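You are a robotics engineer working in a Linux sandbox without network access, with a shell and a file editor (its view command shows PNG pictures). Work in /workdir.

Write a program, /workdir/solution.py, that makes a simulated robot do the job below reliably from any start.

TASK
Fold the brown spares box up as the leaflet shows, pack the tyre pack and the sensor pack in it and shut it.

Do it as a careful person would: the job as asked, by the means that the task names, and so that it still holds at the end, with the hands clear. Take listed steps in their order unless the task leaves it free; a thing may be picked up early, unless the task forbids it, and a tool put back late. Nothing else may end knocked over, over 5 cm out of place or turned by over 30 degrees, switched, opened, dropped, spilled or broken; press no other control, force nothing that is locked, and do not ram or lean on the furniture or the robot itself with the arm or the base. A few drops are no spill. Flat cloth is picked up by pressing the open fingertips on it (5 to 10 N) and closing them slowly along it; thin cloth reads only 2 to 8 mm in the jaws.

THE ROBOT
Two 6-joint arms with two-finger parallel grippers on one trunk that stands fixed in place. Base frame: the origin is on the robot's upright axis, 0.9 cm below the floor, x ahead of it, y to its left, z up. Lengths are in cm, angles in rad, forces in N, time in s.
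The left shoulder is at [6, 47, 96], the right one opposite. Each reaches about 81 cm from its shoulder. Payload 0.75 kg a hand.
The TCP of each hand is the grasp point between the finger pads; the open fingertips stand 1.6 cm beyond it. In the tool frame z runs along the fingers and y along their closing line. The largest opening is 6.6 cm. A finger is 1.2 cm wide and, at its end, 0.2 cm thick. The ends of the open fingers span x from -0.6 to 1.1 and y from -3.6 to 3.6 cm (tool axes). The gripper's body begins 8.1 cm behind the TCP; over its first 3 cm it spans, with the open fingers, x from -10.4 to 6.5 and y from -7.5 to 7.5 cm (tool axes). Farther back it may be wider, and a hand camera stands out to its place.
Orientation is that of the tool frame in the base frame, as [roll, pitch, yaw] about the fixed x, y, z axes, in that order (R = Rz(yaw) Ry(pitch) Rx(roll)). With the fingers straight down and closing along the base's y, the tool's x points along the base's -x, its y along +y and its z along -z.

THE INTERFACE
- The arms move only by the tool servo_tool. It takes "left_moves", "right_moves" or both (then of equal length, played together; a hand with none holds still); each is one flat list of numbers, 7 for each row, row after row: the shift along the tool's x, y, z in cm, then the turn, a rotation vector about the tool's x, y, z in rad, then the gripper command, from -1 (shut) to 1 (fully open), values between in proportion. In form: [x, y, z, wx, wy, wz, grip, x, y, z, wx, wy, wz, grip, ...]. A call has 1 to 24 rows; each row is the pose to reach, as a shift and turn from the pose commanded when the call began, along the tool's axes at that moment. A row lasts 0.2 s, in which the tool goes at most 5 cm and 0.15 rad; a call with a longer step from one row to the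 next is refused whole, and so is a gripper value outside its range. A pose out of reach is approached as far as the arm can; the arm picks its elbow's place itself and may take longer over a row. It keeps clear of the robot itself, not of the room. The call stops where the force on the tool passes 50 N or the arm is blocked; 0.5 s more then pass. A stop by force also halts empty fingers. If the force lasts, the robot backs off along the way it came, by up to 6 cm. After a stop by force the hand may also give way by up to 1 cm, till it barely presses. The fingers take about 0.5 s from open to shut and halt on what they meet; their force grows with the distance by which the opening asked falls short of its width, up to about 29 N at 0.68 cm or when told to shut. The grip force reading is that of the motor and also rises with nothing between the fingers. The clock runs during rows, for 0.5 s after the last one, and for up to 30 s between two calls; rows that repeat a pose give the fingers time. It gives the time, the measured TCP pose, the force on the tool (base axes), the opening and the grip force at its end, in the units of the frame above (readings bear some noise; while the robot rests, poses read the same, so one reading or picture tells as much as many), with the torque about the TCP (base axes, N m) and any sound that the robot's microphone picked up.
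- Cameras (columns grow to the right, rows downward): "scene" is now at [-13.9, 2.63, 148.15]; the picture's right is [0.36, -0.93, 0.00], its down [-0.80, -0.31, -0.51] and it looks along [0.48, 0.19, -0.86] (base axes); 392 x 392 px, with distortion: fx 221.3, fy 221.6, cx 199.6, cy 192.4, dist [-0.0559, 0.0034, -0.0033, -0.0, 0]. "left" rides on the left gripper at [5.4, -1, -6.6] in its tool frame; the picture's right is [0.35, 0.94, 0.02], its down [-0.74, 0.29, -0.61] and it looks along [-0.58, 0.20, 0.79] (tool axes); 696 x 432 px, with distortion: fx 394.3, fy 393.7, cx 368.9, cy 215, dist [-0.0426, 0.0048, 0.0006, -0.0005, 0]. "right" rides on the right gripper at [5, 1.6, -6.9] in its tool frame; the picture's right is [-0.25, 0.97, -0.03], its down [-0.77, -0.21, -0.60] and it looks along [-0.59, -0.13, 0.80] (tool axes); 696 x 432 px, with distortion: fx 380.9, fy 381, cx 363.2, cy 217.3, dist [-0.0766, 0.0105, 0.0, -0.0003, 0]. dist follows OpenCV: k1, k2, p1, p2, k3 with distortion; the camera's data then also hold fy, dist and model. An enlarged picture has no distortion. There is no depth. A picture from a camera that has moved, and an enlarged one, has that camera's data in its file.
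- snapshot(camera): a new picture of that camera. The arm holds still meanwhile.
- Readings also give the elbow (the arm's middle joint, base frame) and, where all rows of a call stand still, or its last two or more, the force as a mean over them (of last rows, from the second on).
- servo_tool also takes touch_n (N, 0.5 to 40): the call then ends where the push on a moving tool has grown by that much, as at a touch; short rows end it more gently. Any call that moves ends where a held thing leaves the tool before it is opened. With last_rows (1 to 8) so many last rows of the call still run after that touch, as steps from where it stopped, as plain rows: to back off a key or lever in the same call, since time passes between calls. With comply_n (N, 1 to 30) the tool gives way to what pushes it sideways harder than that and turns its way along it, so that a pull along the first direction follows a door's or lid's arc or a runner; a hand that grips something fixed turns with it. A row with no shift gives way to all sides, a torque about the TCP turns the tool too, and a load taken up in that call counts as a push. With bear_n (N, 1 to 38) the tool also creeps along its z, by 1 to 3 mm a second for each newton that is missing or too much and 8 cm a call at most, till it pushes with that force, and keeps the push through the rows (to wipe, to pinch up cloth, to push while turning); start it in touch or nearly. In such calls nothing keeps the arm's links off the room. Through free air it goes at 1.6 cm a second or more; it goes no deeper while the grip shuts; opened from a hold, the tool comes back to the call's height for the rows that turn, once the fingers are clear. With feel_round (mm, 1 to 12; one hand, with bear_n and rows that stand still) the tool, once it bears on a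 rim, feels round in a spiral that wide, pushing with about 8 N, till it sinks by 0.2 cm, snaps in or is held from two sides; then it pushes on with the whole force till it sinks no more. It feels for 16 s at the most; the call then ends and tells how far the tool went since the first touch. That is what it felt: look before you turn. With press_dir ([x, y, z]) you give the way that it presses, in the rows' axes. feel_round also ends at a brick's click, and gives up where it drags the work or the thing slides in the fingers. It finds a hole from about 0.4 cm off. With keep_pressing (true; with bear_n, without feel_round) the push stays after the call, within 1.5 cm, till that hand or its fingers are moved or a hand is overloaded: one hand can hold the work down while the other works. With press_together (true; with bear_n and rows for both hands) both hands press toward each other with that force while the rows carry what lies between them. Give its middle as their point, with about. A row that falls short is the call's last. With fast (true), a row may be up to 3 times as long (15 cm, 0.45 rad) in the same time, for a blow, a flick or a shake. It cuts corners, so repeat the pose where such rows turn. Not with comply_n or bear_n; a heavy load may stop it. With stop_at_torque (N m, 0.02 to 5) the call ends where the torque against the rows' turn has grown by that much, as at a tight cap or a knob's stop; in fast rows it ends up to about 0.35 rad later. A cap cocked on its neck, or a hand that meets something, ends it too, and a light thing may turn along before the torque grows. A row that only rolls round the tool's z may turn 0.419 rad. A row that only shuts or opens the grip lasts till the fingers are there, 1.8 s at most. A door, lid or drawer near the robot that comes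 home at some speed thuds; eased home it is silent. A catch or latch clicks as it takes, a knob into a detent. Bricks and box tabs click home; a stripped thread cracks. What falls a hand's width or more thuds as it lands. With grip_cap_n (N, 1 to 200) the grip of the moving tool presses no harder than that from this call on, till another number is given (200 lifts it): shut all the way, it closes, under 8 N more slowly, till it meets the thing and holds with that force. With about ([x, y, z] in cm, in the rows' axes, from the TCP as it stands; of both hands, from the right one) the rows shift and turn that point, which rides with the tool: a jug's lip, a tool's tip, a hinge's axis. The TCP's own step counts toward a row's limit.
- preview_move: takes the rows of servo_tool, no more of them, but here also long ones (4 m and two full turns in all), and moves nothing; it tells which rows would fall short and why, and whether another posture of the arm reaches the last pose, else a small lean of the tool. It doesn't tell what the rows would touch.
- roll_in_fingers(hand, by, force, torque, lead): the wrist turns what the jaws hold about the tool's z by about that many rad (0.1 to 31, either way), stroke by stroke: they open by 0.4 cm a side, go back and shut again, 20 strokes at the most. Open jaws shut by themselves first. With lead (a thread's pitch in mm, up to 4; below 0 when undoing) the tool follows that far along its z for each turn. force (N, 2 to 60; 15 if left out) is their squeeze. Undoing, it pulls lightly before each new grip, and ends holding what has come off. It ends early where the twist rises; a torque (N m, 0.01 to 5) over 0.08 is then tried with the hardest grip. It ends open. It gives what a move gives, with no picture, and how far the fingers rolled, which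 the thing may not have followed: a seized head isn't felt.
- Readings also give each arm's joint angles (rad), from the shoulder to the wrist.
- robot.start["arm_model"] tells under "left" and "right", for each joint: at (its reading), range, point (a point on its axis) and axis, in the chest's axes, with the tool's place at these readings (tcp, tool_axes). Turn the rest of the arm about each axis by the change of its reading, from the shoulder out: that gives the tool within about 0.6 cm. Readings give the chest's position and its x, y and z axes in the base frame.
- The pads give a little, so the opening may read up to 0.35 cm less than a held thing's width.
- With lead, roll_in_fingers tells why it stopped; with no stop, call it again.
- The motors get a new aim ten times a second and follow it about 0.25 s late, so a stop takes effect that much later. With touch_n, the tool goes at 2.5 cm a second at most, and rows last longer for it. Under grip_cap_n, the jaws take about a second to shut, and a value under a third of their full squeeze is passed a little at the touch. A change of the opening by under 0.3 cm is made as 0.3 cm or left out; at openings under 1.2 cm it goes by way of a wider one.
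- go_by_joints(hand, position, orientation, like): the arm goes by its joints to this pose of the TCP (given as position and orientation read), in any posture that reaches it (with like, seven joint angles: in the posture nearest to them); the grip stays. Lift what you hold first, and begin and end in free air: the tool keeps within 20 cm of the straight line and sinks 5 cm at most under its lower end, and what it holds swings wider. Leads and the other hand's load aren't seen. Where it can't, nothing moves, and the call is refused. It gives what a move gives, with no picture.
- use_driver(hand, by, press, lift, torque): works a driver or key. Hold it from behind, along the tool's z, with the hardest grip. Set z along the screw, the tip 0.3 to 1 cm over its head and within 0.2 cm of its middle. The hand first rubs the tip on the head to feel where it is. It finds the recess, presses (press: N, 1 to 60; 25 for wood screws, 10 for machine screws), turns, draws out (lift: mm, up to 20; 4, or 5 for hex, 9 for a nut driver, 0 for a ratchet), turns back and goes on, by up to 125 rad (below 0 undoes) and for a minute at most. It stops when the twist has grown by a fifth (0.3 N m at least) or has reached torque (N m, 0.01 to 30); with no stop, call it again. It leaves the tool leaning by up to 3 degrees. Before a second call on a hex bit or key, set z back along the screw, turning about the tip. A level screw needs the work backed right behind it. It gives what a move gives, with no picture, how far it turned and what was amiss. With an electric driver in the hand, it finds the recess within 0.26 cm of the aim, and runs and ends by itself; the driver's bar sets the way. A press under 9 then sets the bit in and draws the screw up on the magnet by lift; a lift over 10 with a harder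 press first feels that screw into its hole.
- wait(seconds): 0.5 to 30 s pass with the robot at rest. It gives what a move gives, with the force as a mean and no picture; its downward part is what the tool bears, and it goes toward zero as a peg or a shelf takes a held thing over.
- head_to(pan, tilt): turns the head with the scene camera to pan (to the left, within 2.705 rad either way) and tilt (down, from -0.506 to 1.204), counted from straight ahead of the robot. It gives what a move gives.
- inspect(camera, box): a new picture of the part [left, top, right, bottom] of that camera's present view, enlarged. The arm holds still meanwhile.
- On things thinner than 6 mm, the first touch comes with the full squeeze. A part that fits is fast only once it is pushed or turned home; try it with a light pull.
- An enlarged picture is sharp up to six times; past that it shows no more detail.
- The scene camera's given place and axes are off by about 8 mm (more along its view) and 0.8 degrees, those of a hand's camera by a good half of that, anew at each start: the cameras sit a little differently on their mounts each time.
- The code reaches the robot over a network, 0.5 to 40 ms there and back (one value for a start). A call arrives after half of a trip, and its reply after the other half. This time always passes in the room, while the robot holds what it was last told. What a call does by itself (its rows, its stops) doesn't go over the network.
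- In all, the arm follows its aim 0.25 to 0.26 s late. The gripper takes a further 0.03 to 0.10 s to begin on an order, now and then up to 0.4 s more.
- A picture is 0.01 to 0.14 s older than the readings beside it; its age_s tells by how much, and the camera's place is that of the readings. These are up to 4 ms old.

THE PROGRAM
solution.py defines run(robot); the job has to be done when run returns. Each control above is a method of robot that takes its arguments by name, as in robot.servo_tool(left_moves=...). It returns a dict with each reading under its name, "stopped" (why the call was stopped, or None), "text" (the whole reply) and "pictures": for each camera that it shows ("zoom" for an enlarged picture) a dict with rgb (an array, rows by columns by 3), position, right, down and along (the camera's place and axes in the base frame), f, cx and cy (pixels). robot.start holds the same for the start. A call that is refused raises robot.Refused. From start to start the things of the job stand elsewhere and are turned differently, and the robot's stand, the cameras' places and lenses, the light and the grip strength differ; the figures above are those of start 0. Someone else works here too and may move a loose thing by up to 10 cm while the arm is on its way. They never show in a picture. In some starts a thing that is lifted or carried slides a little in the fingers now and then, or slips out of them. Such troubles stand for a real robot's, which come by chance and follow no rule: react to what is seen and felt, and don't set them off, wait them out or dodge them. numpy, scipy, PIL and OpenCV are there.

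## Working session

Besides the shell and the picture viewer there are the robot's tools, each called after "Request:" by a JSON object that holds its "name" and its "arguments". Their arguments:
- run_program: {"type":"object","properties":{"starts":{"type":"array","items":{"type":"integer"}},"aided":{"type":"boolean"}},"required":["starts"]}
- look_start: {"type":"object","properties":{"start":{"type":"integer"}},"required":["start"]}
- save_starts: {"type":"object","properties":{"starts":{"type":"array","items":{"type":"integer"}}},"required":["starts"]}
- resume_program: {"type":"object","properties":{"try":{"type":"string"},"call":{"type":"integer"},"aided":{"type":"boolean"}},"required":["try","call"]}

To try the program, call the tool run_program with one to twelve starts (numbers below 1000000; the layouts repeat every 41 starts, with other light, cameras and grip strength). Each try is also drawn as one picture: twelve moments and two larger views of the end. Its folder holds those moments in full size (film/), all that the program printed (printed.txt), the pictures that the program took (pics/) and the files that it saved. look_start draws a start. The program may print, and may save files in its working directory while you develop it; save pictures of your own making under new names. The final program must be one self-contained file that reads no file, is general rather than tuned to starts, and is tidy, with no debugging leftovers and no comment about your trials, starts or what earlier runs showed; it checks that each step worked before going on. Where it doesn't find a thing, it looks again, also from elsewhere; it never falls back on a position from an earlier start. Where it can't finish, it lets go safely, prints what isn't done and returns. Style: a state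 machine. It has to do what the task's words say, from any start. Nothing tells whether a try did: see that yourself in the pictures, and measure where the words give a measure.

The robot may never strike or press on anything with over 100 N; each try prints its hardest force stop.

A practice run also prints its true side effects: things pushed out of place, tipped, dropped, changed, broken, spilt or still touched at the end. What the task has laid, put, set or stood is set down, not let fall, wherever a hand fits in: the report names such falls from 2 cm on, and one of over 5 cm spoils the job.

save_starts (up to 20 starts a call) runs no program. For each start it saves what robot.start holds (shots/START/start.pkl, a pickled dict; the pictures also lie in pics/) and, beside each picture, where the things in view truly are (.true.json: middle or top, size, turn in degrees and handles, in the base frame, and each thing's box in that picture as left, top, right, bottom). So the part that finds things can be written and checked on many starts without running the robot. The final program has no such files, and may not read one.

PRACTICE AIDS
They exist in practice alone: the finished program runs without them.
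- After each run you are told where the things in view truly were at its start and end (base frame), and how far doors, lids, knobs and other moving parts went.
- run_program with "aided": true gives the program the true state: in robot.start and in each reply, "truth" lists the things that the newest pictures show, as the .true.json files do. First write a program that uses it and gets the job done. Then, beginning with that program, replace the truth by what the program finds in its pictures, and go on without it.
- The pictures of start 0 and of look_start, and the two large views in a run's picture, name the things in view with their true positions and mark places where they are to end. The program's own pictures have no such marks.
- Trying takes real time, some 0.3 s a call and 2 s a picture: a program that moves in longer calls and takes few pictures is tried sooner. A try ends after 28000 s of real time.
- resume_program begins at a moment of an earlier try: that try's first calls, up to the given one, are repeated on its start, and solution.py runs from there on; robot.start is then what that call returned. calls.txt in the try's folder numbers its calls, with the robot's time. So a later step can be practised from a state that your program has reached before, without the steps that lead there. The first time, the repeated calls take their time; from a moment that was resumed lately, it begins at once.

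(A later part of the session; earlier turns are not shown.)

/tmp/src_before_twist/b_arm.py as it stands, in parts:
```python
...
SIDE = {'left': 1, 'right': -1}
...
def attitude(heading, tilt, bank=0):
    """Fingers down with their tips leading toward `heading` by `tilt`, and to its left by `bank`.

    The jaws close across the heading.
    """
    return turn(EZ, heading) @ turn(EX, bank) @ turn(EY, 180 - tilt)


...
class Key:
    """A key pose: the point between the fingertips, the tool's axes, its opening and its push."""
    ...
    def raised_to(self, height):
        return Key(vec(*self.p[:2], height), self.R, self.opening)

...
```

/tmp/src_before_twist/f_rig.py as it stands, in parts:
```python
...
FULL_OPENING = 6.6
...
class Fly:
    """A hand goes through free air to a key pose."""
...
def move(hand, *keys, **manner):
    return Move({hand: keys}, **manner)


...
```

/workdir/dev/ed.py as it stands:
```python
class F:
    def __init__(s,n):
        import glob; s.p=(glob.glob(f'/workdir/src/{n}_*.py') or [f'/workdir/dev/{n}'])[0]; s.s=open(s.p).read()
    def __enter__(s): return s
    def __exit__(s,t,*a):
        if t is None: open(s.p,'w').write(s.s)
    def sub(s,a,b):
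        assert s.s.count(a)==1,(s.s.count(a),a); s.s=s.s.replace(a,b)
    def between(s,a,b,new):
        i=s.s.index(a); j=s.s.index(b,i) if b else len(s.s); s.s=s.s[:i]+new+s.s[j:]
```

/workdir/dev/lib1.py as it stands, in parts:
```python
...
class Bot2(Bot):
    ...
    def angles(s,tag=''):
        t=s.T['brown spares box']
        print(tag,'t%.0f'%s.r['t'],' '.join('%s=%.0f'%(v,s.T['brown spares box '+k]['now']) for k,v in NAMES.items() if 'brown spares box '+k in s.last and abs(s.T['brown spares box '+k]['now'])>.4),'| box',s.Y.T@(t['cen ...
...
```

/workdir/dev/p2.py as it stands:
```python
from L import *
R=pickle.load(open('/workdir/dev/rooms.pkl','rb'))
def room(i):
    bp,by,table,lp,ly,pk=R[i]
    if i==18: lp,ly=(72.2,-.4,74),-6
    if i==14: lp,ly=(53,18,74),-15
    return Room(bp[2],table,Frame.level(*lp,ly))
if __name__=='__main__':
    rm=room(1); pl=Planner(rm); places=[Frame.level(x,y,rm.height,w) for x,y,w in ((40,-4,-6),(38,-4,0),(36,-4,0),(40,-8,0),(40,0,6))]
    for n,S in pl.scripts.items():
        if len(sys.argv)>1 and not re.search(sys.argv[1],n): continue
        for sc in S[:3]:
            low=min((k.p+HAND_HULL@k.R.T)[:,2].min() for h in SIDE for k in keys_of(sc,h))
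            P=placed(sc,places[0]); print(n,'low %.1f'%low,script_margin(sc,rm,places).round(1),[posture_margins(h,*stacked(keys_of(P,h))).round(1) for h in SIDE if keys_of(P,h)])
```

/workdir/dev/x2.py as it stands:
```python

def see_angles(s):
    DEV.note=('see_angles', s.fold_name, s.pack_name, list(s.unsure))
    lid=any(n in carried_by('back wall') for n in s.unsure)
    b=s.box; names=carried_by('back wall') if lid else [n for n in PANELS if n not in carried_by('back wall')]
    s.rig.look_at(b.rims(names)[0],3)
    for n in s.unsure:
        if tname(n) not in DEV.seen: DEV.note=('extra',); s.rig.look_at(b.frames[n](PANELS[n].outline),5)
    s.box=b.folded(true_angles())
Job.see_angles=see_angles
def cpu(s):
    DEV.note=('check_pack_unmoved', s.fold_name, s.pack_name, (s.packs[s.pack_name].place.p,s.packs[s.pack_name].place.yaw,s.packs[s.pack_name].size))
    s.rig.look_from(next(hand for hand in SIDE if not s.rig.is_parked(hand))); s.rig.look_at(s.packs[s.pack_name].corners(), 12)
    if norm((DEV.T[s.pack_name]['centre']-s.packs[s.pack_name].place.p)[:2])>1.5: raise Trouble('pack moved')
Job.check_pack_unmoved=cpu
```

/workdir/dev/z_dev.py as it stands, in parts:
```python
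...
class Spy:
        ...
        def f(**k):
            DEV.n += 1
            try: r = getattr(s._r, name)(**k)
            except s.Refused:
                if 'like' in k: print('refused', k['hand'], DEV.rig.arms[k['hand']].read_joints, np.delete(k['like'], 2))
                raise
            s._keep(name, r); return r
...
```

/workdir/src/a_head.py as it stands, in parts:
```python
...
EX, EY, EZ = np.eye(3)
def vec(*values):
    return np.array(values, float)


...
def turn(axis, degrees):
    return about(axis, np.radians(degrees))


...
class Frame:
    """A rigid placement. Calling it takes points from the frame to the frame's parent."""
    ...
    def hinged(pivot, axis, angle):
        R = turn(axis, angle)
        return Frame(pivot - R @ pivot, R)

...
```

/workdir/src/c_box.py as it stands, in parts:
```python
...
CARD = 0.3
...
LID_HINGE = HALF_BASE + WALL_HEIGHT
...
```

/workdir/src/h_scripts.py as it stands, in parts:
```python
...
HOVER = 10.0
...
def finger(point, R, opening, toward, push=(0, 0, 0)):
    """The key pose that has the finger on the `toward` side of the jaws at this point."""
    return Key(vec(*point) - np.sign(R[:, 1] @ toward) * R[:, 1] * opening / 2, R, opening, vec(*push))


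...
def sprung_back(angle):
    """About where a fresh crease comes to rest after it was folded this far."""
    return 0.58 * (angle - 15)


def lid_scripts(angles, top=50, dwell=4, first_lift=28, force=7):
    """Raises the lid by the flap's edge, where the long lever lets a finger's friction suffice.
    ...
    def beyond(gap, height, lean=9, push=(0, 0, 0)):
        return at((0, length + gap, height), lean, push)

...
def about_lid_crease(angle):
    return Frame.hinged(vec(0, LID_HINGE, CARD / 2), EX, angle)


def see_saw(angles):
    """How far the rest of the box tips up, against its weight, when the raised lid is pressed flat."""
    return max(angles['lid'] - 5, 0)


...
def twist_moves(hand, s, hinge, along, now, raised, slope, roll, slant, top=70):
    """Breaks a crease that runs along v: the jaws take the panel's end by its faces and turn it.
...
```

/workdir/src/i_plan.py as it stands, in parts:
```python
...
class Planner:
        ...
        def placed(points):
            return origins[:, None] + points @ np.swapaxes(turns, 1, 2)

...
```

View /tmp/a.png

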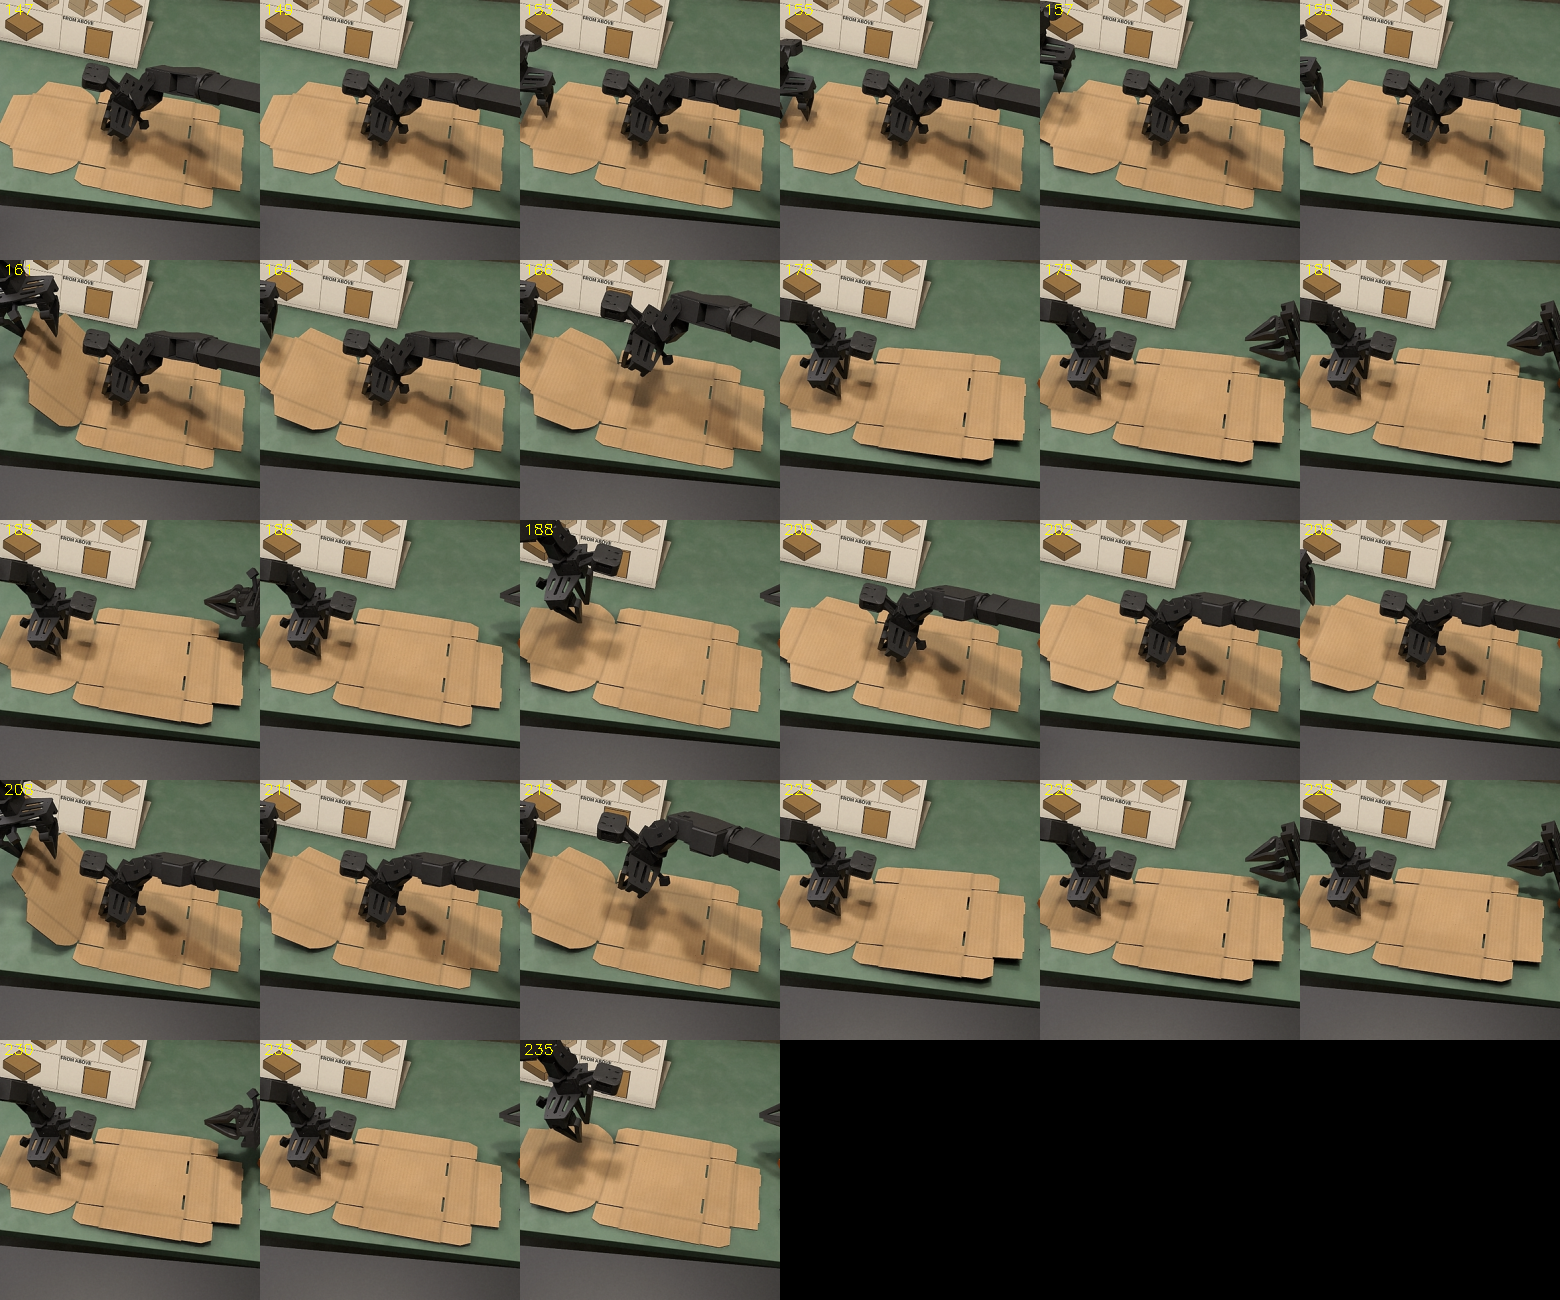

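```bash
cd /workdir/dev; cat > /tmp/e.py <<'E'
import sys; sys.path.insert(0,'/workdir/dev')
from ed import F
with F('h') as f:
    f.sub("def lid_scripts(angles, top=50,","def lid_scripts(angles, top=70,")
    f.sub("""    def at(point, lean, push=(0, 0, 0)):
        return finger(vec(0, LID_HINGE, 0) + point, attitude(0, 0, -lean), FULL_OPENING, EY, push)
""","""    def at(point, lean, push=(0, 0, 0), opening=FULL_OPENING):
        return finger(vec(0, LID_HINGE, 0) + point, attitude(0, 0, -lean), opening, EY, push)
""")
    f.sub("below * vec(0, 0.36, 1), 20, (0, -1.5, 0.5))","below * vec(0, 0.36, 1), 20, (0, -1.5, 0.5),\n                  np.interp(angle, (15, 40), (FULL_OPENING, 2.5)))")
    f.sub("beyond(2, 6, 20), beyond(2, HOVER + 3), stride=2)","beyond(2, HOVER, 20), beyond(2, HOVER + 7), stride=2)")
    f.sub("max(angles['lid'] - 5, 0)","max(angles['lid'] - 15, 0)")
    f.between('def twist_moves','def crease_moves','''def twist_moves(hand, s, hinge, along, lifts, raised, roll, slant, top=70):
    """Breaks a crease that runs along v: the jaws take the panel's end by its faces and turn it.

    The panel stands off the table about the lid's crease. The upper finger comes down on it
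    through the angles `lifts`, the lower one goes under it, and they take it to the angle `raised`.
    """
    e = SIDE[hand]

    def at(lift, fold, opening, back=0.0, below=0.0, slope=8):
        R = turn(EX, e * slope) @ attitude(-e * (90 + s * slant), 90) @ turn(EZ, s * e * roll)
        return Key(vec(s * (hinge + 2.5), along + e * back, CARD / 2 - below), R, opening).placed(
            about_lid_crease(e * lift) @ Frame.hinged(vec(s * hinge, 0, CARD / 2), -s * EY, fold))

    catching = [at(lift, 0, 5.5, 2.4, 2.2, 28) for lift in np.linspace(*lifts, 3)]
    rest = sprung_back(top)
    return [Fly(hand, catching[0].raised_to(max(catching[0].p[2], HOVER + 3))),
            move(hand, *catching, at(lifts[1], 0, 5.5, 0, 1.9, 22), at(raised, 0, 3, 0, 0.5)),
            move(hand, at(raised, 0, 1.3), at(raised, 0, 0), still_rows=3),
            move(hand, *(at(raised, fold, 0) for fold in np.linspace(0, top, 6)), dwell=2),
            move(hand, at(raised, (top + rest) / 2, 0), at(raised, rest, 0), *[at(raised, rest, 3)] * 2,
                 at(raised, rest, 3, 6), at(raised, rest, 3, 6).raised_to(HOVER + 6), swing=7)]


''')
    f.sub("""-11.5, see_saw(angles), 22, 30,
                                   roll, slant), *up]""","""-11.5,
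                                   (see_saw(angles) + 20, 20), 22, roll, slant), *up]""")
    f.sub("""26, angles['lid'], 28, 36,
                                        roll, slant))""","""26,
                                        (50, max(angles['lid'] + 8, 28)), 28, roll, slant))""")
with F('i') as f: f.sub("{'lid': 23}","{'lid': 33}")
with F('j') as f: f.sub("{'far side twist': 14, 'near side twist': 14, 'front': 11,","{'far side twist': 26, 'near side twist': 26, 'front': 24,")
E
python3 /tmp/e.py; python3 p2.py 'twist|lid'; ./rs 068_start1 140 "DEV.halt=True; DEV.until=lambda s:s.tries[s.fold_name]>1 or s.fold_name=='near side twist'; DEV.film=['lid','far side twist']; DEV.rows=7; DEV.below=16; DEV.view=[[-14,-24,0],[14,38,10]]" x2.py
```

```text
lid low 4.5 [ 3.2  4.3  5.3  5.9 -0.6] [array([  8.9, -24.2]), array([3.2, 3.2])]
lid low 2.8 [4.4 5.2 5.8 6.4 1.2] [array([  8.9, -24.2]), array([4.4, 4.4])]
far side twist low 6.3 [5.7 6.1 6.2 6.4 2.8] [array([9.1, 2.5]), array([-21.3,   5.7])]
far side twist low 3.7 [2.6 3.8 3.7 4.9 3.6] [array([9.1, 2.5]), array([-21.3,   2.6])]
far side twist low 6.7 [ 1.6  0.9  2.6  0.7 -6.6] [array([9.1, 2.5]), array([  1.6, -22.3])]
near side twist low 6.3 [2.5 2.4 1.1 4.4 6.1] [array([9.1, 2.5]), array([  4.3, -22.1])]
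near side twist low 3.7 [4.3 4.2 2.2 6.2 6.1] [array([9.1, 2.5]), array([  7.1, -23.4])]
near side twist low 6.7 [-18.4 -23.1 -22.3 -20.4 -21.1] [array([9.1, 2.5]), array([-23.9, -18.4])]
near wing twist low 3.7 [7.7 2.8 0.8 4.8 1.3] [array([  8.1, -24. ]), array([11. , -4.2])]
near wing twist low 1.0 [9.6 4.7 2.7 6.7 3.3] [array([ 11.8, -23.3]), array([11. , -4.2])]
near wing twist low 4.0 [-20.2 -23.  -23.  -19.5 -24. ] [array([-22.9, -20.2]), array([11. , -4.2])]
far wing twist low 3.7 [1.  1.1 1.1 0.7 1.2] [array([-23.6,   1. ]), array([11. , -4.2])]
far wing twist low 1.0 [-0.6 -1.6 -1.8 -2.3 -1.7] [array([-23.6,  -0.6]), array([11. , -4.2])]
far wing twist low 4.0 [-3.   3.   4.8 -0.4  6.1] [array([ -3. , -27.8]), array([11. , -4.2])]
/workdir/runs/068_start1
```

Request:
{"name": "resume_program", "arguments": {"try": "068_start1", "call": 140, "aided": true}}

```text
start 1: the program ran to its end; ended at 339 s after 167 calls; force stops 0; side effects: none; picture: runs/077_start1/film.png
truly, at the start (base frame, cm): brown spares box middle [46.5, 9.9, 74.0], turned -9.0 degrees; tyre pack middle [38.0, -14.6, 74.7], turned -71.0 degrees; brown spares box inside top [46.6, 10.0, 74.1], turned -9.0 degrees; sensor pack middle [33.5, -27.1, 74.7], turned -150.0 degrees; brown spares box inner wall middle [43.9, -7.2, 74.0], turned to -0.0 degrees (shut 90.0, open 0.0); brown spares box wall top middle [44.3, -4.3, 74.0], turned to -0.0 degrees (shut 90.0, open 0.0); brown spares box front wall middle [44.8, -1.3, 74.0], turned to -0.0 degrees (shut 90.0, open 0.0); brown spares box left front ear middle [33.6, 0.5, 74.0], turned to -0.0 degrees (shut 90.0, open 0.0); brown spares box right front ear middle [56.0, -3.0, 74.0], turned to -0.0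 degrees (shut 90.0, open 0.0); brown spares box left side middle [35.4, 11.6, 74.0], turned to 0.0 degrees (shut 90.0, open 0.0); brown spares box left back ear middle [37.1, 22.7, 74.0], turned to 0.0 degrees (shut 90.0, open 0.0); brown spares box right side middle [57.7, 8.1, 74.0], turned to -0.0 degrees (shut 90.0, open 0.0); brown spares box back wall middle [48.3, 21.0, 74.0], turned to -0.0 degrees (shut 90.0, open 0.0); brown spares box left lid wing middle [39.9, 33.6, 74.0], turned to 0.0 degrees (shut 90.0, open 0.0)
truly, at the end (base frame, cm): brown spares box middle [40.6, -3.6, 74.1], turned -7.0 degrees; tyre pack middle [47.8, -33.8, 74.7], turned -71.0 degrees; brown spares box inside top [40.6, -3.5, 74.2], turned -7.0 degrees; sensor pack middle [33.7, -31.0, 74.7], turned -154.0 degrees; brown spares box lid flap middle [44.5, 28.5, 75.6], turned to 1.4 degrees (shut 90.0, open 0.0); brown spares box left lid wing middle [33.1, 19.9, 74.7], turned to 0.1 degrees (shut 90.0, open 0.0); brown spares box inner wall middle [38.6, -20.8, 74.0], turned to -0.0 degrees (shut 90.0, open 0.0); brown spares box lid middle [43.3, 18.3, 74.7], turned to 6.6 degrees (shut 90.0, open 0.0); brown spares box wall top middle [38.9, -17.9, 74.0], turned to 0.1 degrees (shut 90.0, open 0.0); brown spares box front wall middle [39.3, -14.9, 74.0], turned to 0.1 degrees (shut 90.0, open 0.0)
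truly, parts that move: brown spares box inner wall turns from 90 (shut) to 0 (open) degrees: -0 at the start, -0 to -0 on the way, -0 at the end; brown spares box wall top turns from 90 (shut) to 0 (open) degrees: -0 at the start, -0 to 0.1 on the way, 0.1 at the end; brown spares box front wall turns from 90 (shut) to 0 (open) degrees: -0 at the start, -0 to 0.1 on the way, 0.1 at the end; brown spares box left front ear turns from 90 (shut) to 0 (open) degrees: -0 at the start, -0 to 0.1 on the way, 0.1 at the end; brown spares box right front ear turns from 90 (shut) to 0 (open) degrees: -0 at the start, -0 to 0.1 on the way, 0.1 at the end; brown spares box left side turns from 90 (shut) to 0 (open) degrees: 0 at the start, 0 to 0 on the way, 0 at the end; brown spares box left back ear turns from 90 (shut) to 0 (open) degrees: 0 at the start, 0 to 0 on the way, 0 at the end; brown spares box right side turns from 90 (shut) to 0 (open) degrees: -0 at the start, -0 to -0 on the way, 0 at the end
```

```bash
cd /workdir/dev; ./o; ./f 077 6 260 '-18:'
```

```text
== 077_start1
#144 at 40.9 -3.3 -7 > lid
#147     r d[-0.1  0.1  0.1] F[ -9 -14   4]
#149     r d[-0.1  0.1  0.1] F[-1 -3 22]
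#151     r d[-0.1  0.1  0.1] F[-2 -3 23]
#155     l d[-0.1 -0.1  0.1] F[2 0 4]
#157     l d[-0.2  0.  -0.1] F[2 1 9]
#159     LID=2 moved[ 0.  -0.3 -0.2] l d[-0.  -1.2 -3. ] F[ 0  9 -7] r d[-0.  -0.1  0.1] F[ 3  2 17]
#161     FL=4 LID=15 l d[-0.  -2.1  1.2] F[ 0 10 -5] r d[-0.1 -0.1  0.1] F[ 3  1 18]
#163     FL=1 LID=4 l d[-0.4 -4.1  4.8] F[11 -5 -2] r d[-0.1 -0.2  0. ] F[-1 -3 19]
#165     l d[-0.1  0.   1.9] F[ 2 -1  5] r d[-0.1 -0.2  0. ] F[ 7 12 24]
#167     l d[-0.1  0.  -0.1] F[ 1 -1  3] r d[-0.1 -0.2  0. ] F[ 7 11 24]
#169     LID=13 l d[  0.2  11.2 -13.5] F[ 0  3 -6]
#171     FL=3 LID=34 l d[-0.   9.1 -7.4] F[ 1  2 -7]
#173     LID=55 l d[ 0.   4.4 -2.4] F[ 0  3 -6]
#177     LID=45 l d[ 0.  -6.7 -3.8] F[1 0 4]
#179     LID=32 l d[-0.   0.1 -3.1] F[ 0  1 -5]
#182     r d[ 0.   0.  -4.1] F[ 0  1 -6]
#184     r d[ 0.1  0.1 -0.4] F[ 0  0 -6]
#190 LID=32 > far side twist
#194     LID=28 l d[ 0.1 -1.   3. ] F[ 1 -1  3]
#196     BW=-3 LID=10 moved[0.2 0.2 0.8] l d[-0.2 -0.1 -0. ] F[ 3 -4 21]
#198     l d[-0.2 -0.1 -0. ] F[ 5 -4 21]
#201     LID=3 moved[0.2 0.1 1.2] r d[ 0.  -3.2 -1.5] F[3 1 4]
#203     r d[0.2 0.1 0.1] F[1 2 3]
#205     r d[-0.   0.2 -0. ] F[-2 -1 -7]
#207     r d[ 1.3 -0.4 -1.3] F[10  4 -6]
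#209     r d[ 0.3 -0.1 -0.3] F[ 9  5 -7]
#211     r d[-0.1  0.1 -0.1] F[ 9  5 -6]
#214     r d[ 0.1  5.6 -5. ] F[-10  -4   4]
#218     LID=7 l d[-0.2  0.9 -8.7] F[-1  1 -7]
#220     l d[-0.2 -0.3 -0.1] F[ 2  0 -6]
#222     l d[-0.2 -0.3 -0. ] F[ 1 -1 -6]
#231 LID=7 at 41.0 -3.4 -6 > lid
#234     r d[-0.1  0.1  0.3] F[ -9 -14   3]
#236     BW=-0 LID=8 r d[-0.1  0.1  0.1] F[-3 -2 24]
#238     r d[-0.1  0.1  0.1] F[-2 -2 23]
#242     l d[-0.2 -0.1 -0.1] F[1 0 4] r d[-0.1  0.1  0.1] F[-2 -3 24]
#244     l d[ -0.1  13.2 -17. ] F[1 1 3]
#246     LID=22 l d[ -0.1  10.1 -11.7] F[ 4  0 -6]
#248     LID=41 l d[-0.1  8.3 -5.9] F[ 1  1 -6]
#253     LID=45 l d[-0.1 -6.7 -3.8] F[ 1 -1  4]
#255     LID=33 l d[ 0.1  0.2 -3.4] F[ 0  1 -5]
#258     r d[ 0.   0.2 -3.5] F[ 7 11 -4]
#260     r d[-0.4 -0.  -0.1] F[ 1  1 -5]
#266 LID=32 > far side twist
#270     LID=28 l d[-0.  -0.9  3.1] F[ 2 -1  5]
#272     BW=-3 LID=9 l d[-0.2 -0.1 -0.1] F[ 4 -5 20]
#274     l d[-0.2 -0.1 -0.1] F[ 4 -5 21]
#277     LID=2 r d[-0.  -3.4 -1.5] F[2 1 4]
#279     r d[0.1 0.  0.1] F[2 2 2]
#281     r d[-0.   0.1  0.1] F[ 2  0 -6]
#283     r d[ 1.3 -0.3 -1.2] F[ 9  4 -6]
#285     r d[ 0.4 -0.  -0.1] F[ 9  4 -5]
#287     r d[-0.1  0.1 -0. ] F[ 7  4 -5]
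#290     r d[ 0.   5.6 -4.8] F[-9 -4  4]
#294     LID=7 l d[-0.   1.1 -8.7] F[ 1  1 -6]
#296     l d[ 0.  -0.3  0. ] F[ 1  0 -5]
#298     l d[-0.  -0.3  0. ] F[ 0  0 -5]
#307 LID=7 > lid
#307 sim 338 real 189 cpu 10
18
```

View /tmp/a.png

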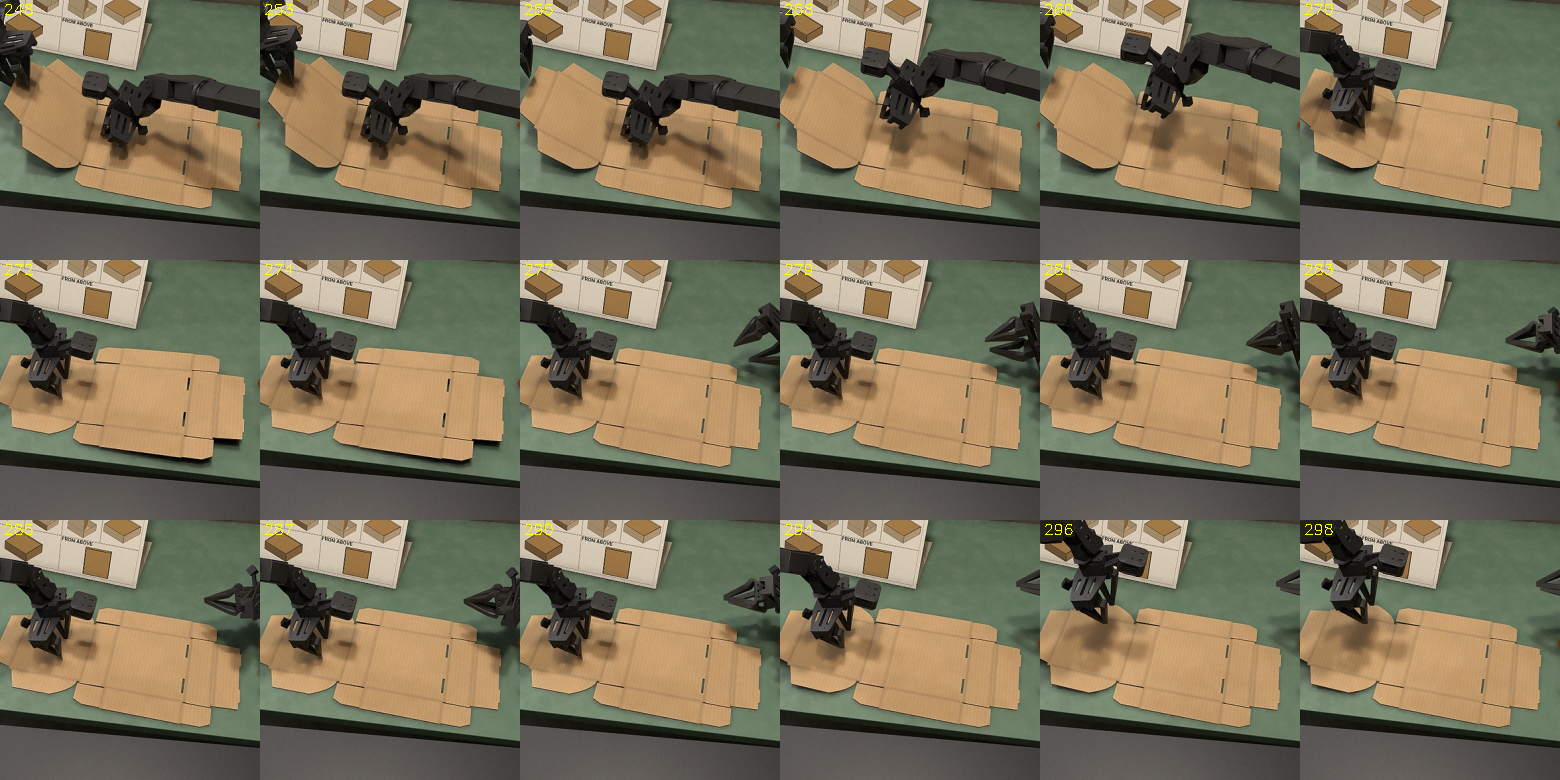

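```bash
cd /workdir; for r in 069 071 073 074; do echo == $r; cut -c1-150 runs/$r*/out.txt | head -42; tail -22 runs/$r*/solution.py 2>/dev/null | grep -v DEV.resume | cut -c1-200 | tail -14; done; ls runs/074*
```

```text
== 069
#144 at 40.9 -3.3 -7 > far side
#148     l d[-0.1 -0.3  1.9] F[0 0 4]
#150     l d[-0.1 -0.3  0.3] F[-4  5  4]
#152     l d[-0.1 -0.3  0.7] F[-8  7  4]
#154     l d[-0.3 -0.3  0.1] F[ 7 -7  7]
#156     l d[-0.2 -0.3  0.1] F[ 9 -8 17]
#158     l d[-0.3 -0.3  0.1] F[ 4 -4 21]
#163     r d[-0.3  0.1  1.9] F[1 2 3]
#165     r d[-0.2  0.2  0.1] F[-11  -9   5]
#167     r d[-0.1  0.2  0.8] F[-10  -8   4]
#169     r d[-0.1  0.3  0.4] F[-11  -8   5]
#171     r d[-0.2  0.2  0.1] F[3 0 6]
#173     l d[-0.3 -0.2  0.1] F[-7  0 19] r d[ 0.  0. -0.] F[11  1  8]
#175     moved[-0.  -0.  -0.8] l d[-0.1 -0.1  0.1] F[-9 -1 16] r d[-0.2 -0.   0.1] F[21  6  1]
#177     l d[ 0.  -0.1  0.2] F[-5 -4 17] r d[-0.2 -0.   0.1] F[18  3  1]
#179     fS=4 moved[-0.5  0.1 -2. ] l d[0.2 0.2 0.1] F[-9  0 17] r d[ 1.6 -0.2 -3.9] F[15  1 -8]
#181     fS=0 l d[0.3 0.3 0.1] F[-8  0 16] r d[-2.9  2.7 -3.4] F[10 12 -8]
#183     l d[0.4 0.3 0.1] F[-1 -3 18] r d[-2.8  2.4 -2.7] F[11 11 -7]
#185     l d[0.4 0.3 0.1] F[-3 -3 19] r d[-3.1  2.  -2. ] F[12 11 -5]
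#187     moved[-0.4  0.4 -2.3] l d[0.4 0.3 0.1] F[ 0 -4 20] r d[-3.2  1.7 -1.4] F[11 11 -6]
#189     l d[0.4 0.3 0.1] F[-4  1 19] r d[-3.3  1.5 -1.4] F[11 12 -6]
#191     l d[0.4 0.4 0. ] F[ 5 -7 22] r d[-2.1  0.4  4.2] F[-11  -9   3]
#193     l d[0.4 0.4 0.1] F[-1  1 26] r d[-0.1  0.2  4.8] F[-12  -9   3]
#195     l d[0.4 0.4 0.1] F[-1  1 26] r d[-0.1  0.1  3.1] F[-9 -7  3]
#197     l d[0.4 0.4 0.1] F[-1  0 25] r d[-0.   0.1  1.4] F[-11  -7   4]
#199     l d[0.4 0.4 0.1] F[-1  1 26] r d[ 0.1 -0.   0.4] F[-11  -9   3]
#201     l d[0.4 0.3 0.1] F[-9  5 23] r d[ 6.6  0.8 -1.2] F[13 10 -6]
#203     l d[0.3 0.4 0.1] F[-9  5 24] r d[ 6.2  0.8 -0.1] F[12  9 -8]
#205     l d[0.3 0.4 0.1] F[-9  5 23] r d[5.2 0.9 0.8] F[12 10 -5]
#207     l d[0.3 0.4 0.1] F[-9  5 23] r d[4.  0.9 1.3] F[12  9 -6]
#209     l d[0.3 0.4 0.1] F[-9  4 23] r d[2.7 0.8 1.4] F[10  9 -6]
#211     l d[0.3 0.4 0.1] F[-9  6 24] r d[1.7 0.6 1.4] F[10 10 -6]
#213     l d[0.4 0.3 0.1] F[-8  6 25] r d[0.6 0.6 1. ] F[10  8 -6]
#215     l d[0.4 0.4 0.1] F[-1  2 26] r d[-0.2  0.3  0.7] F[10  9 -6]
#217     l d[0.5 0.4 0.1] F[-6  4 24] r d[-1.7  0.3 -0.3] F[ 8  7 -4]
#219     l d[0.4 0.3 0.1] F[-6  5 23] r d[-1.9  0.1 -1. ] F[2 1 3]
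#221     l d[0.4 0.3 0.1] F[-5  5 25] r d[-1.9  0.1 -1. ] F[3 1 4]
#224     r d[-6.8  0.3 -7.2] F[-1 -1 -6]
#226     r d[-4.6  0.6 -5.6] F[-9 -9  2]
#228     r d[-1.4  0.1 -6. ] F[-10  -8   4]
#234     l d[ 0.4  0.3 -9.4] F[2 0 5]
#236     l d[ 0.1 -0.1 -9.3] F[ 1 -2 -4]
    s.rig.look_at(b.rims(names)[0],3)
    for n in s.unsure:
        if tname(n) not in DEV.seen: DEV.note=('extra',); s.rig.look_at(b.frames[n](PANELS[n].outline),5)
    s.box=b.folded(true_angles())
Job.see_angles=see_angles
def cpu(s):
    DEV.note=('check_pack_unmoved', s.fold_name, s.pack_name, (s.packs[s.pack_name].place.p,s.packs[s.pack_name].place.yaw,s.packs[s.pack_name].size))
    s.rig.look_from(next(hand for hand in SIDE if not s.rig.is_parked(hand))); s.rig.look_at(s.packs[s.pack_name].corners(), 12)
    if norm((DEV.T[s.pack_name]['centre']-s.packs[s.pack_name].place.p)[:2])>1.5: raise Trouble('pack moved')
Job.check_pack_unmoved=cpu

DEV.n=140

DEV.halt=True; DEV.until=lambda s:s.tries[s.fold_name]>0; DEV.film=['far side']; DEV.rows=2; DEV.below=5
== 071
#144 at [40.94 -3.31 73.82] -6.539174736088698
#150 [-0.13 -0.03  0.14] [-0.39  0.19  0.11]
#151 decide: stopped in row 5 (right hand): the arm was blocked (hand on something outside); the commanded pose is now the measured one
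#158 at [40.32 -3.37 73.82] -6.827539012874122
#164 [-0.11 -0.21  0.18] [-0.22  0.17  0.04]
#165 decide: stopped in row 5 (right hand): the arm was blocked (hand on something outside); the commanded pose is now the measured one
#172 at [39.95 -3.5  73.82] -7.095097824424931
#178 [-0.13 -0.03  0.19] [-0.18  0.09  0.05]
#179 decide: stopped in row 5 (right hand): the arm was blocked (hand on something outside); the commanded pose is now the measured one
#186 at [39.48 -3.55 73.82] -7.337492573719818
#192 [-0.03 -0.05  0.14] [-0.26  0.26  0.07]
#193 decide: stopped in row 5 (right hand): the arm was blocked (hand on something outside); the commanded pose is now the measured one
#200 at [38.84 -3.63 73.82] -7.7706950148616425
#206 [-0.63  0.3  -0.79] [-0.26  0.27  0.06]
#207 decide: stopped in row 5 (right hand): the arm was blocked (hand on something outside); the commanded pose is now the measured one
#214 at [38.7  -3.58 73.82] -9.252578885912634
#220 [-0.67  0.34 -0.72] [-0.29  0.18  0.09]
#221 decide: stopped in row 5 (right hand): the arm was blocked (hand on something outside); the commanded pose is now the measured one
#228 at [38.62 -3.1  73.82] -10.681280088726869
#234 [-0.43  0.31 -0.71] [-0.32  0.03  0.07]
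#235 decide: stopped in row 5 (right hand): the arm was blocked (hand on something outside); the commanded pose is now the measured one
#242 at [38.38 -2.98 73.82] -11.938499770207908
#248 [-0.47  0.51 -0.82] [-0.28  0.12  0.09]
#249 decide: stopped in row 5 (right hand): the arm was blocked (hand on something outside); the commanded pose is now the measured one
#256 at [38.48 -2.68 73.82] -13.813750608714418
#262 [-0.52  0.52 -0.87] [-0.28  0.03  0.07]
#263 decide: stopped in row 5 (right hand): the arm was blocked (hand on something outside); the commanded pose is now the measured one
#270 at [38.56 -2.05 73.82] -15.893517338947538
#276 [-0.55  0.3  -0.84] [-0.15 -0.01  0.12]
#277 decide: stopped in row 5 (right hand): the arm was blocked (hand on something outside); the commanded pose is now the measured one
#284 at [38.46 -1.43 73.82] -16.97143947795907
#290 [-0.57  0.33 -0.78] [-0.24  0.03  0.08]
#291 decide: stopped in row 5 (right hand): the arm was blocked (hand on something outside); the commanded pose is now the measured one
#298 at [38.32 -0.77 73.82] -19.00664630215526
#304 [-0.46  0.29 -0.79] [-0.26  0.04  0.07]
#305 decide: stopped in row 5 (right hand): the arm was blocked (hand on something outside); the commanded pose is now the measured one
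#312 at [38.21 -0.34 73.82] -20.16187331623716
#318 [-0.57  0.31 -0.83] [-0.22  0.04  0.11]
#319 decide: stopped in row 5 (right hand): the arm was blocked (hand on something outside); the commanded pose is now the measured one
#326 at [38.11  0.21 73.82] -21.877821277597405
#332 [-0.38  0.32 -0.84] [-0.3  -0.01  0.05]
#333 decide: stopped in row 5 (right hand): the arm was blocked (hand on something outside); the commanded pose is now the measured one

def exp(s):
    def at(sgn,h,out,up,inward=0,lift=0,roll=0,tilt=33,lean=5):
        R=turn(EY,-sgn*roll)@attitude(-h*90,tilt,-sgn*h*lean)
        return finger((sgn*(HALF_BASE+out),0,up+tip_drop(R)),R,6.6,sgn*EX,(-sgn*inward,0,lift))
    W=SIDE_HEIGHT; r=partial(at,1,-1); l=partial(at,-1,1,lean=10)
    P(s,*come_down('left',l(W+.35,0,0,-14)),*come_down('right',r(W+.5,0,0,-6)))
    print(D(s,'left'),D(s,'right'))
    F=20
    P(s,Move({'right':[r(W,0,F*k,-6) for k in (.3,.6,1)],'left':[l(W+.1,0,F*k*.8,-14) for k in (.3,.6,1)]})); shot(s.rig,'lr')
    for a in (3,6,9,12,15,19,24,30,36,42):
        P(s,move('right',r(W*cosd(a),W*sind(a),F*cosd(a),-3-F*sind(a)*.8,roll=a*.8+3))); shot(s.rig,'r')
        if D(s,'right')[0]<-1.5: break
DEV.exp=exp; DEV.view=[[2,-9,0],[18,9,5]]
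== 073
#144 at [40.94 -3.31 73.82] -6.539174736088698
#153 3 [ 0.26 -0.05  0.07] 4.69 4.9
#155     fS=4
#158     fS=1 moved[ 0.7 -0.1 -3.5]
#165 5 [-0.15 -0.24  0.37] 1.56 0.0
#167     moved[ 3.4  0.  -4.2]
#174 8 [-0.05 -0.28  0.45] 0.0 5.7
#176     moved[ 5.2 -0.1 -4.3]
#183 12 [ 0.07 -0.3   0.34] 1.02 0.1
#185     moved[ 6.8 -0.4 -4.4]
#186 sim 236 real 88 cpu 6
        return k.placed(Frame(vec(sg*HALF_BASE,0,.15),turn(EY,-sg*roll)))
  hold=hold_key('right',0,-4,32,21); dn=(0,0,-9)
  sh=lambda *a:replace(at(8.97,4.76,*a),opening=0)
  P(s,*come_down('right',hold))
  for g in (3,5,8,12):
    P(s,*come_down('left',at(8,6.4,0,dn,.3)))
    P(s,move('left',at(8,6.4,0,(3,0,-9),.3),at(9.3,6.4,0,(3,0,-9)),stride=.15))
    P(s,move('left',at(8.97,5.8,0,dn),at(8.97,5.2,0,dn),at(8.97,5.2,0,(0,0,-2))),move('left',sh(0,(0,0,-1)),still_rows=8,grip=g)); print(g,D(s,'left'),s.rig.tips('left').opening,s.rig.readings['left_g
    for a in (5,10,15,22,32):
        P(s,move('left',sh(a,(0,0,-1)),swing=3,grip=g)); shot(s.rig,'')
        if true_angles()['far side']<a/2: break
    else: break
    P(s,move('left',at(8.4,6.4,10).raised_to(6)))
DEV.exp=exp; DEV.view=[[-16,0,0],[16,16,5]]
== 074
#144 at [40.94 -3.31 73.82] -6.539174736088698
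#153 3 [ 0.12 -0.24  0.17] 4.73 4.3
#155     fS=3 moved[ 0.1 -0.2  0.4]
#157     fS=6
#160     fS=1 moved[ 0.5 -0.2 -2.6]
#173 decide: the left hand cannot reach [54.7  4.3 74.2]
#174     l d[-1.7 -0.5  0.3] F[12 -6 10] r d[-0.1  0.1  0.2] F[ 0  2 23]
#174 sim 212 real 54 cpu 6
        R=attitude(-90,tilt); k=finger((sg*(inner-HALF_BASE),9.8,up+tip_drop(R)-.15),R,opening,-sg*EX,vec(*push)*(sg,1,1))
        return k.placed(Frame(vec(sg*HALF_BASE,0,.15),turn(EY,-sg*roll)))
  hold=hold_key('right',0,-4,32,21); dn=(0,0,-9)
  sh=lambda *a:replace(at(8.97,4.76,*a),opening=0)
  for g in (3,5,7,10,14):
    P(s,*come_down('right',hold),*come_down('left',at(8,6.4,0,dn,.3)))
    P(s,move('left',at(8,6.4,0,(3,0,-9),.3),at(9.3,6.4,0,(3,0,-9)),stride=.15))
    P(s,move('left',at(8.97,5.8,0,dn),at(8.97,5.2,0,dn),at(8.97,5.2,0,(0,0,-2))),move('left',sh(0,(0,0,-1)),still_rows=8,grip=g)); print(g,D(s,'left'),s.rig.tips('left').opening,s.rig.readings['left_g
    for a in (4,7,10,13,17,22,32):
        P(s,move('left',sh(a,(0,0,-1)),swing=3,grip=g)); shot(s.rig,'')
        if true_angles()['far side']<a/2: break
    else: break
    P(s,move('left',at(8.4,6.4,10).raised_to(6)),*go_up('right',hold)); s.look()
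DEV.exp=exp; DEV.view=[[-16,0,0],[16,16,5]]
calls.txt
film
film.png
out.txt
pics
printed.txt
solution.py
```

```bash
cd /workdir; sed -n '/^def braced/,/^def ear_scripts/p' /tmp/src_before_twist/h_scripts.py | head -90; sed -n '/^def front_wall_scripts/,/^def roll_scripts/p' /tmp/src_before_twist/h_scripts.py
```

```text
def braced(hand, keys, hold, **manner):
    """A move whose level push the other hand meets, so that the card under it doesn't slide."""
    keys = list(keys)
    return Move({hand: keys, OTHER[hand]: [hold.pushing(*-0.6 * key.push[:2], hold.push[2])
                                           for key in keys]}, **manner)


def sprung_back(angle):
    """About where a fresh crease comes to rest after it was folded this far."""
    return 0.58 * (angle - 15)


def crease_script(hand, hold, hinge, R, width, now, top, dwell, lifted=55, force=11):
    """Folds a panel from the angle `now` over to `top`, while the other hand holds the box.

    The hinge's frame lies on the table under the crease, with x out along the flat panel. The pad
    of the outer finger lifts a flat panel by friction on its cut edge, then takes it lower down.
    """
    R = hinge.R.T @ R

    def at(out, up, inward=0.0, lift=0.0):
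        return finger((out, 0, up + tip_drop(R)), R, FULL_OPENING, EX, (-inward, 0, lift)).placed(hinge)

    def on_edge(angle):
        return at(width * cosd(angle), 0.1 + width * sind(angle),
                  force * cosd(angle), 2.5 - 0.6 * force * sind(angle))

    def on_face(angle, push):
        out, up = vec(cosd(angle), sind(angle)) * (width if angle < 90 else width - 1.35)
        up = max(0.25 + up - 0.15 * cosd(angle) - 1.35 * (angle < 90), 0.3)
        return at(out + 0.15 * sind(angle), up, push * sind(max(angle, 90)), push * cosd(max(angle, 60)))

    script = come_down(OTHER[hand], hold)
    if width * sind(now) < 1.5:
        now = sprung_back(lifted)
        script += [
            Fly(hand, at(width + 0.5, HOVER)), UNMOVED,
            move(hand, at(width + 0.5, 1), stride=2, still_rows=0),
            move(hand, at(width + 0.45, 0.05), at(width + 0.45, 0.05, 0, -4), stride=0.3),
            braced(hand, (at(width, 0.05, part * force, lift)
                          for part, lift in ((0.3, -4), (0.65, -5), (1, -3), (1, -3))), hold),
            braced(hand, map(on_edge, np.linspace(0, lifted, 12)[1:]), hold),
            braced(hand, [at(width, width * sind(lifted) + 1), at(width + 0.5, width * sind(lifted)),
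                          at(width + 0.5, 0.5)], hold, stride=1)]
    else:
        out = width * cosd(now) + 2
        script += [Fly(hand, at(out, HOVER + 3)), UNMOVED,
                   move(hand, at(out, HOVER), at(out, max(width * sind(now) - 1.3, 0.5)))]
    rest = sprung_back(top)
    out = width * cosd(rest) + 2.5
    return script + [
        braced(hand, (on_face(angle, 3.5 + 3 * (angle > 130)) for angle in np.linspace(now - 3, top, 20)),
               hold, dwell=dwell),
        move(hand, *(on_face(angle, 2) for angle in np.linspace(top, rest, 5)),
             at(out, width * sind(rest) - 1.4), at(out, HOVER)),
        *go_up(OTHER[hand], hold)]


def side_scripts(side, now=0, top=152, dwell=12):
    s = ACROSS[side]
    for twist, tilt, hand in itertools.product((0, 12, 24), (33, 42), ('right', 'left')):
        h = SIDE[hand]
        yield crease_script(hand, hold_key(OTHER[hand], -4 * s, -1.5 * h, 32, 21, 90),
                            Frame.level(s * HALF_BASE, 2.5 * h, 0, 90 - 90 * s),
                            attitude(-h * (90 - s * twist), tilt, -s * h * (5 + twist / 4)),
                            SIDE_HEIGHT, now, top, dwell)


def wing_scripts(side, now=0, top=158, dwell=8):
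    s = ACROSS[side]
    for twist, (tilt, hold_tilt) in itertools.product((0, 12, 24), ((30, 31), (22, 42))):
        yield crease_script('left', hold_key('right', 0, 16, hold_tilt, 22, opening=5),
                            Frame.level(s * HALF_LID, 24, 0, 90 - 90 * s),
                            attitude(-90 + s * twist, tilt, -s * (5 + twist / 4)),
                            WING_WIDTH, now, top, dwell)


def flap_scripts(now=0, top=112, dwell=0.5):
    for hold_tilt in (32, 42):
        yield crease_script('left', hold_key('right', 0, 16, hold_tilt, 20),
                            Frame.level(0, FLAP_HINGE, 0, 90), attitude(0, 0, -8),
                            FLAP_WIDTH, now, top, dwell)


def ear_scripts(side, end, side_angle=87, now=0, top=150, dwell=8):
def front_wall_scripts(now=0):
    """Lifts the front wall, with the wall top and the inner wall still in line with it."""
    for tilt in (36, 44):
        yield crease_script('right', hold_key('left', 0, 0, tilt, 22), Frame.level(0, -HALF_BASE, 0, -90),
                            attitude(0, 0, 8), WALL_HEIGHT + WALL_TOP + INNER_WALL,
                            now, top=72, dwell=4, lifted=36, force=9)


def wall_top_scripts(now=35, top=118):
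    """Clamps the inner wall and the wall top in the jaws, so that only the crease below them folds."""
    def clamping(wall, fold, opening=0.0, back=0.0):
        return Key(on_front_wall(wall, WALL_HEIGHT + back) + 0.2 * frontward(wall + fold),
                   attitude(0, 0, 90 - max(wall + fold, 42)), opening)

    hold = hold_key('left', 0, 17, 25, 18)
    yield [*come_down('left', hold), Fly('right', clamping(now, 0, back=9).raised_to(13)), UNMOVED,
           move('right', clamping(now, 0, 4, 9), clamping(now, 0, 4, 2), clamping(42, 0, 3)),
           move('right', clamping(42, 0, 1.3), clamping(42, 0), still_rows=3),
           move('right', *(clamping(42 - 34 * part, top * part) for part in np.linspace(0.1, 1, 10)),
                dwell=4),
           move('right', clamping(20, 90), clamping(35, 62), *[clamping(35, 62, 3)] * 3,
                clamping(35, 62, 3).raised_to(12)),
           *go_up('left', hold)]


def roll_scripts():
```

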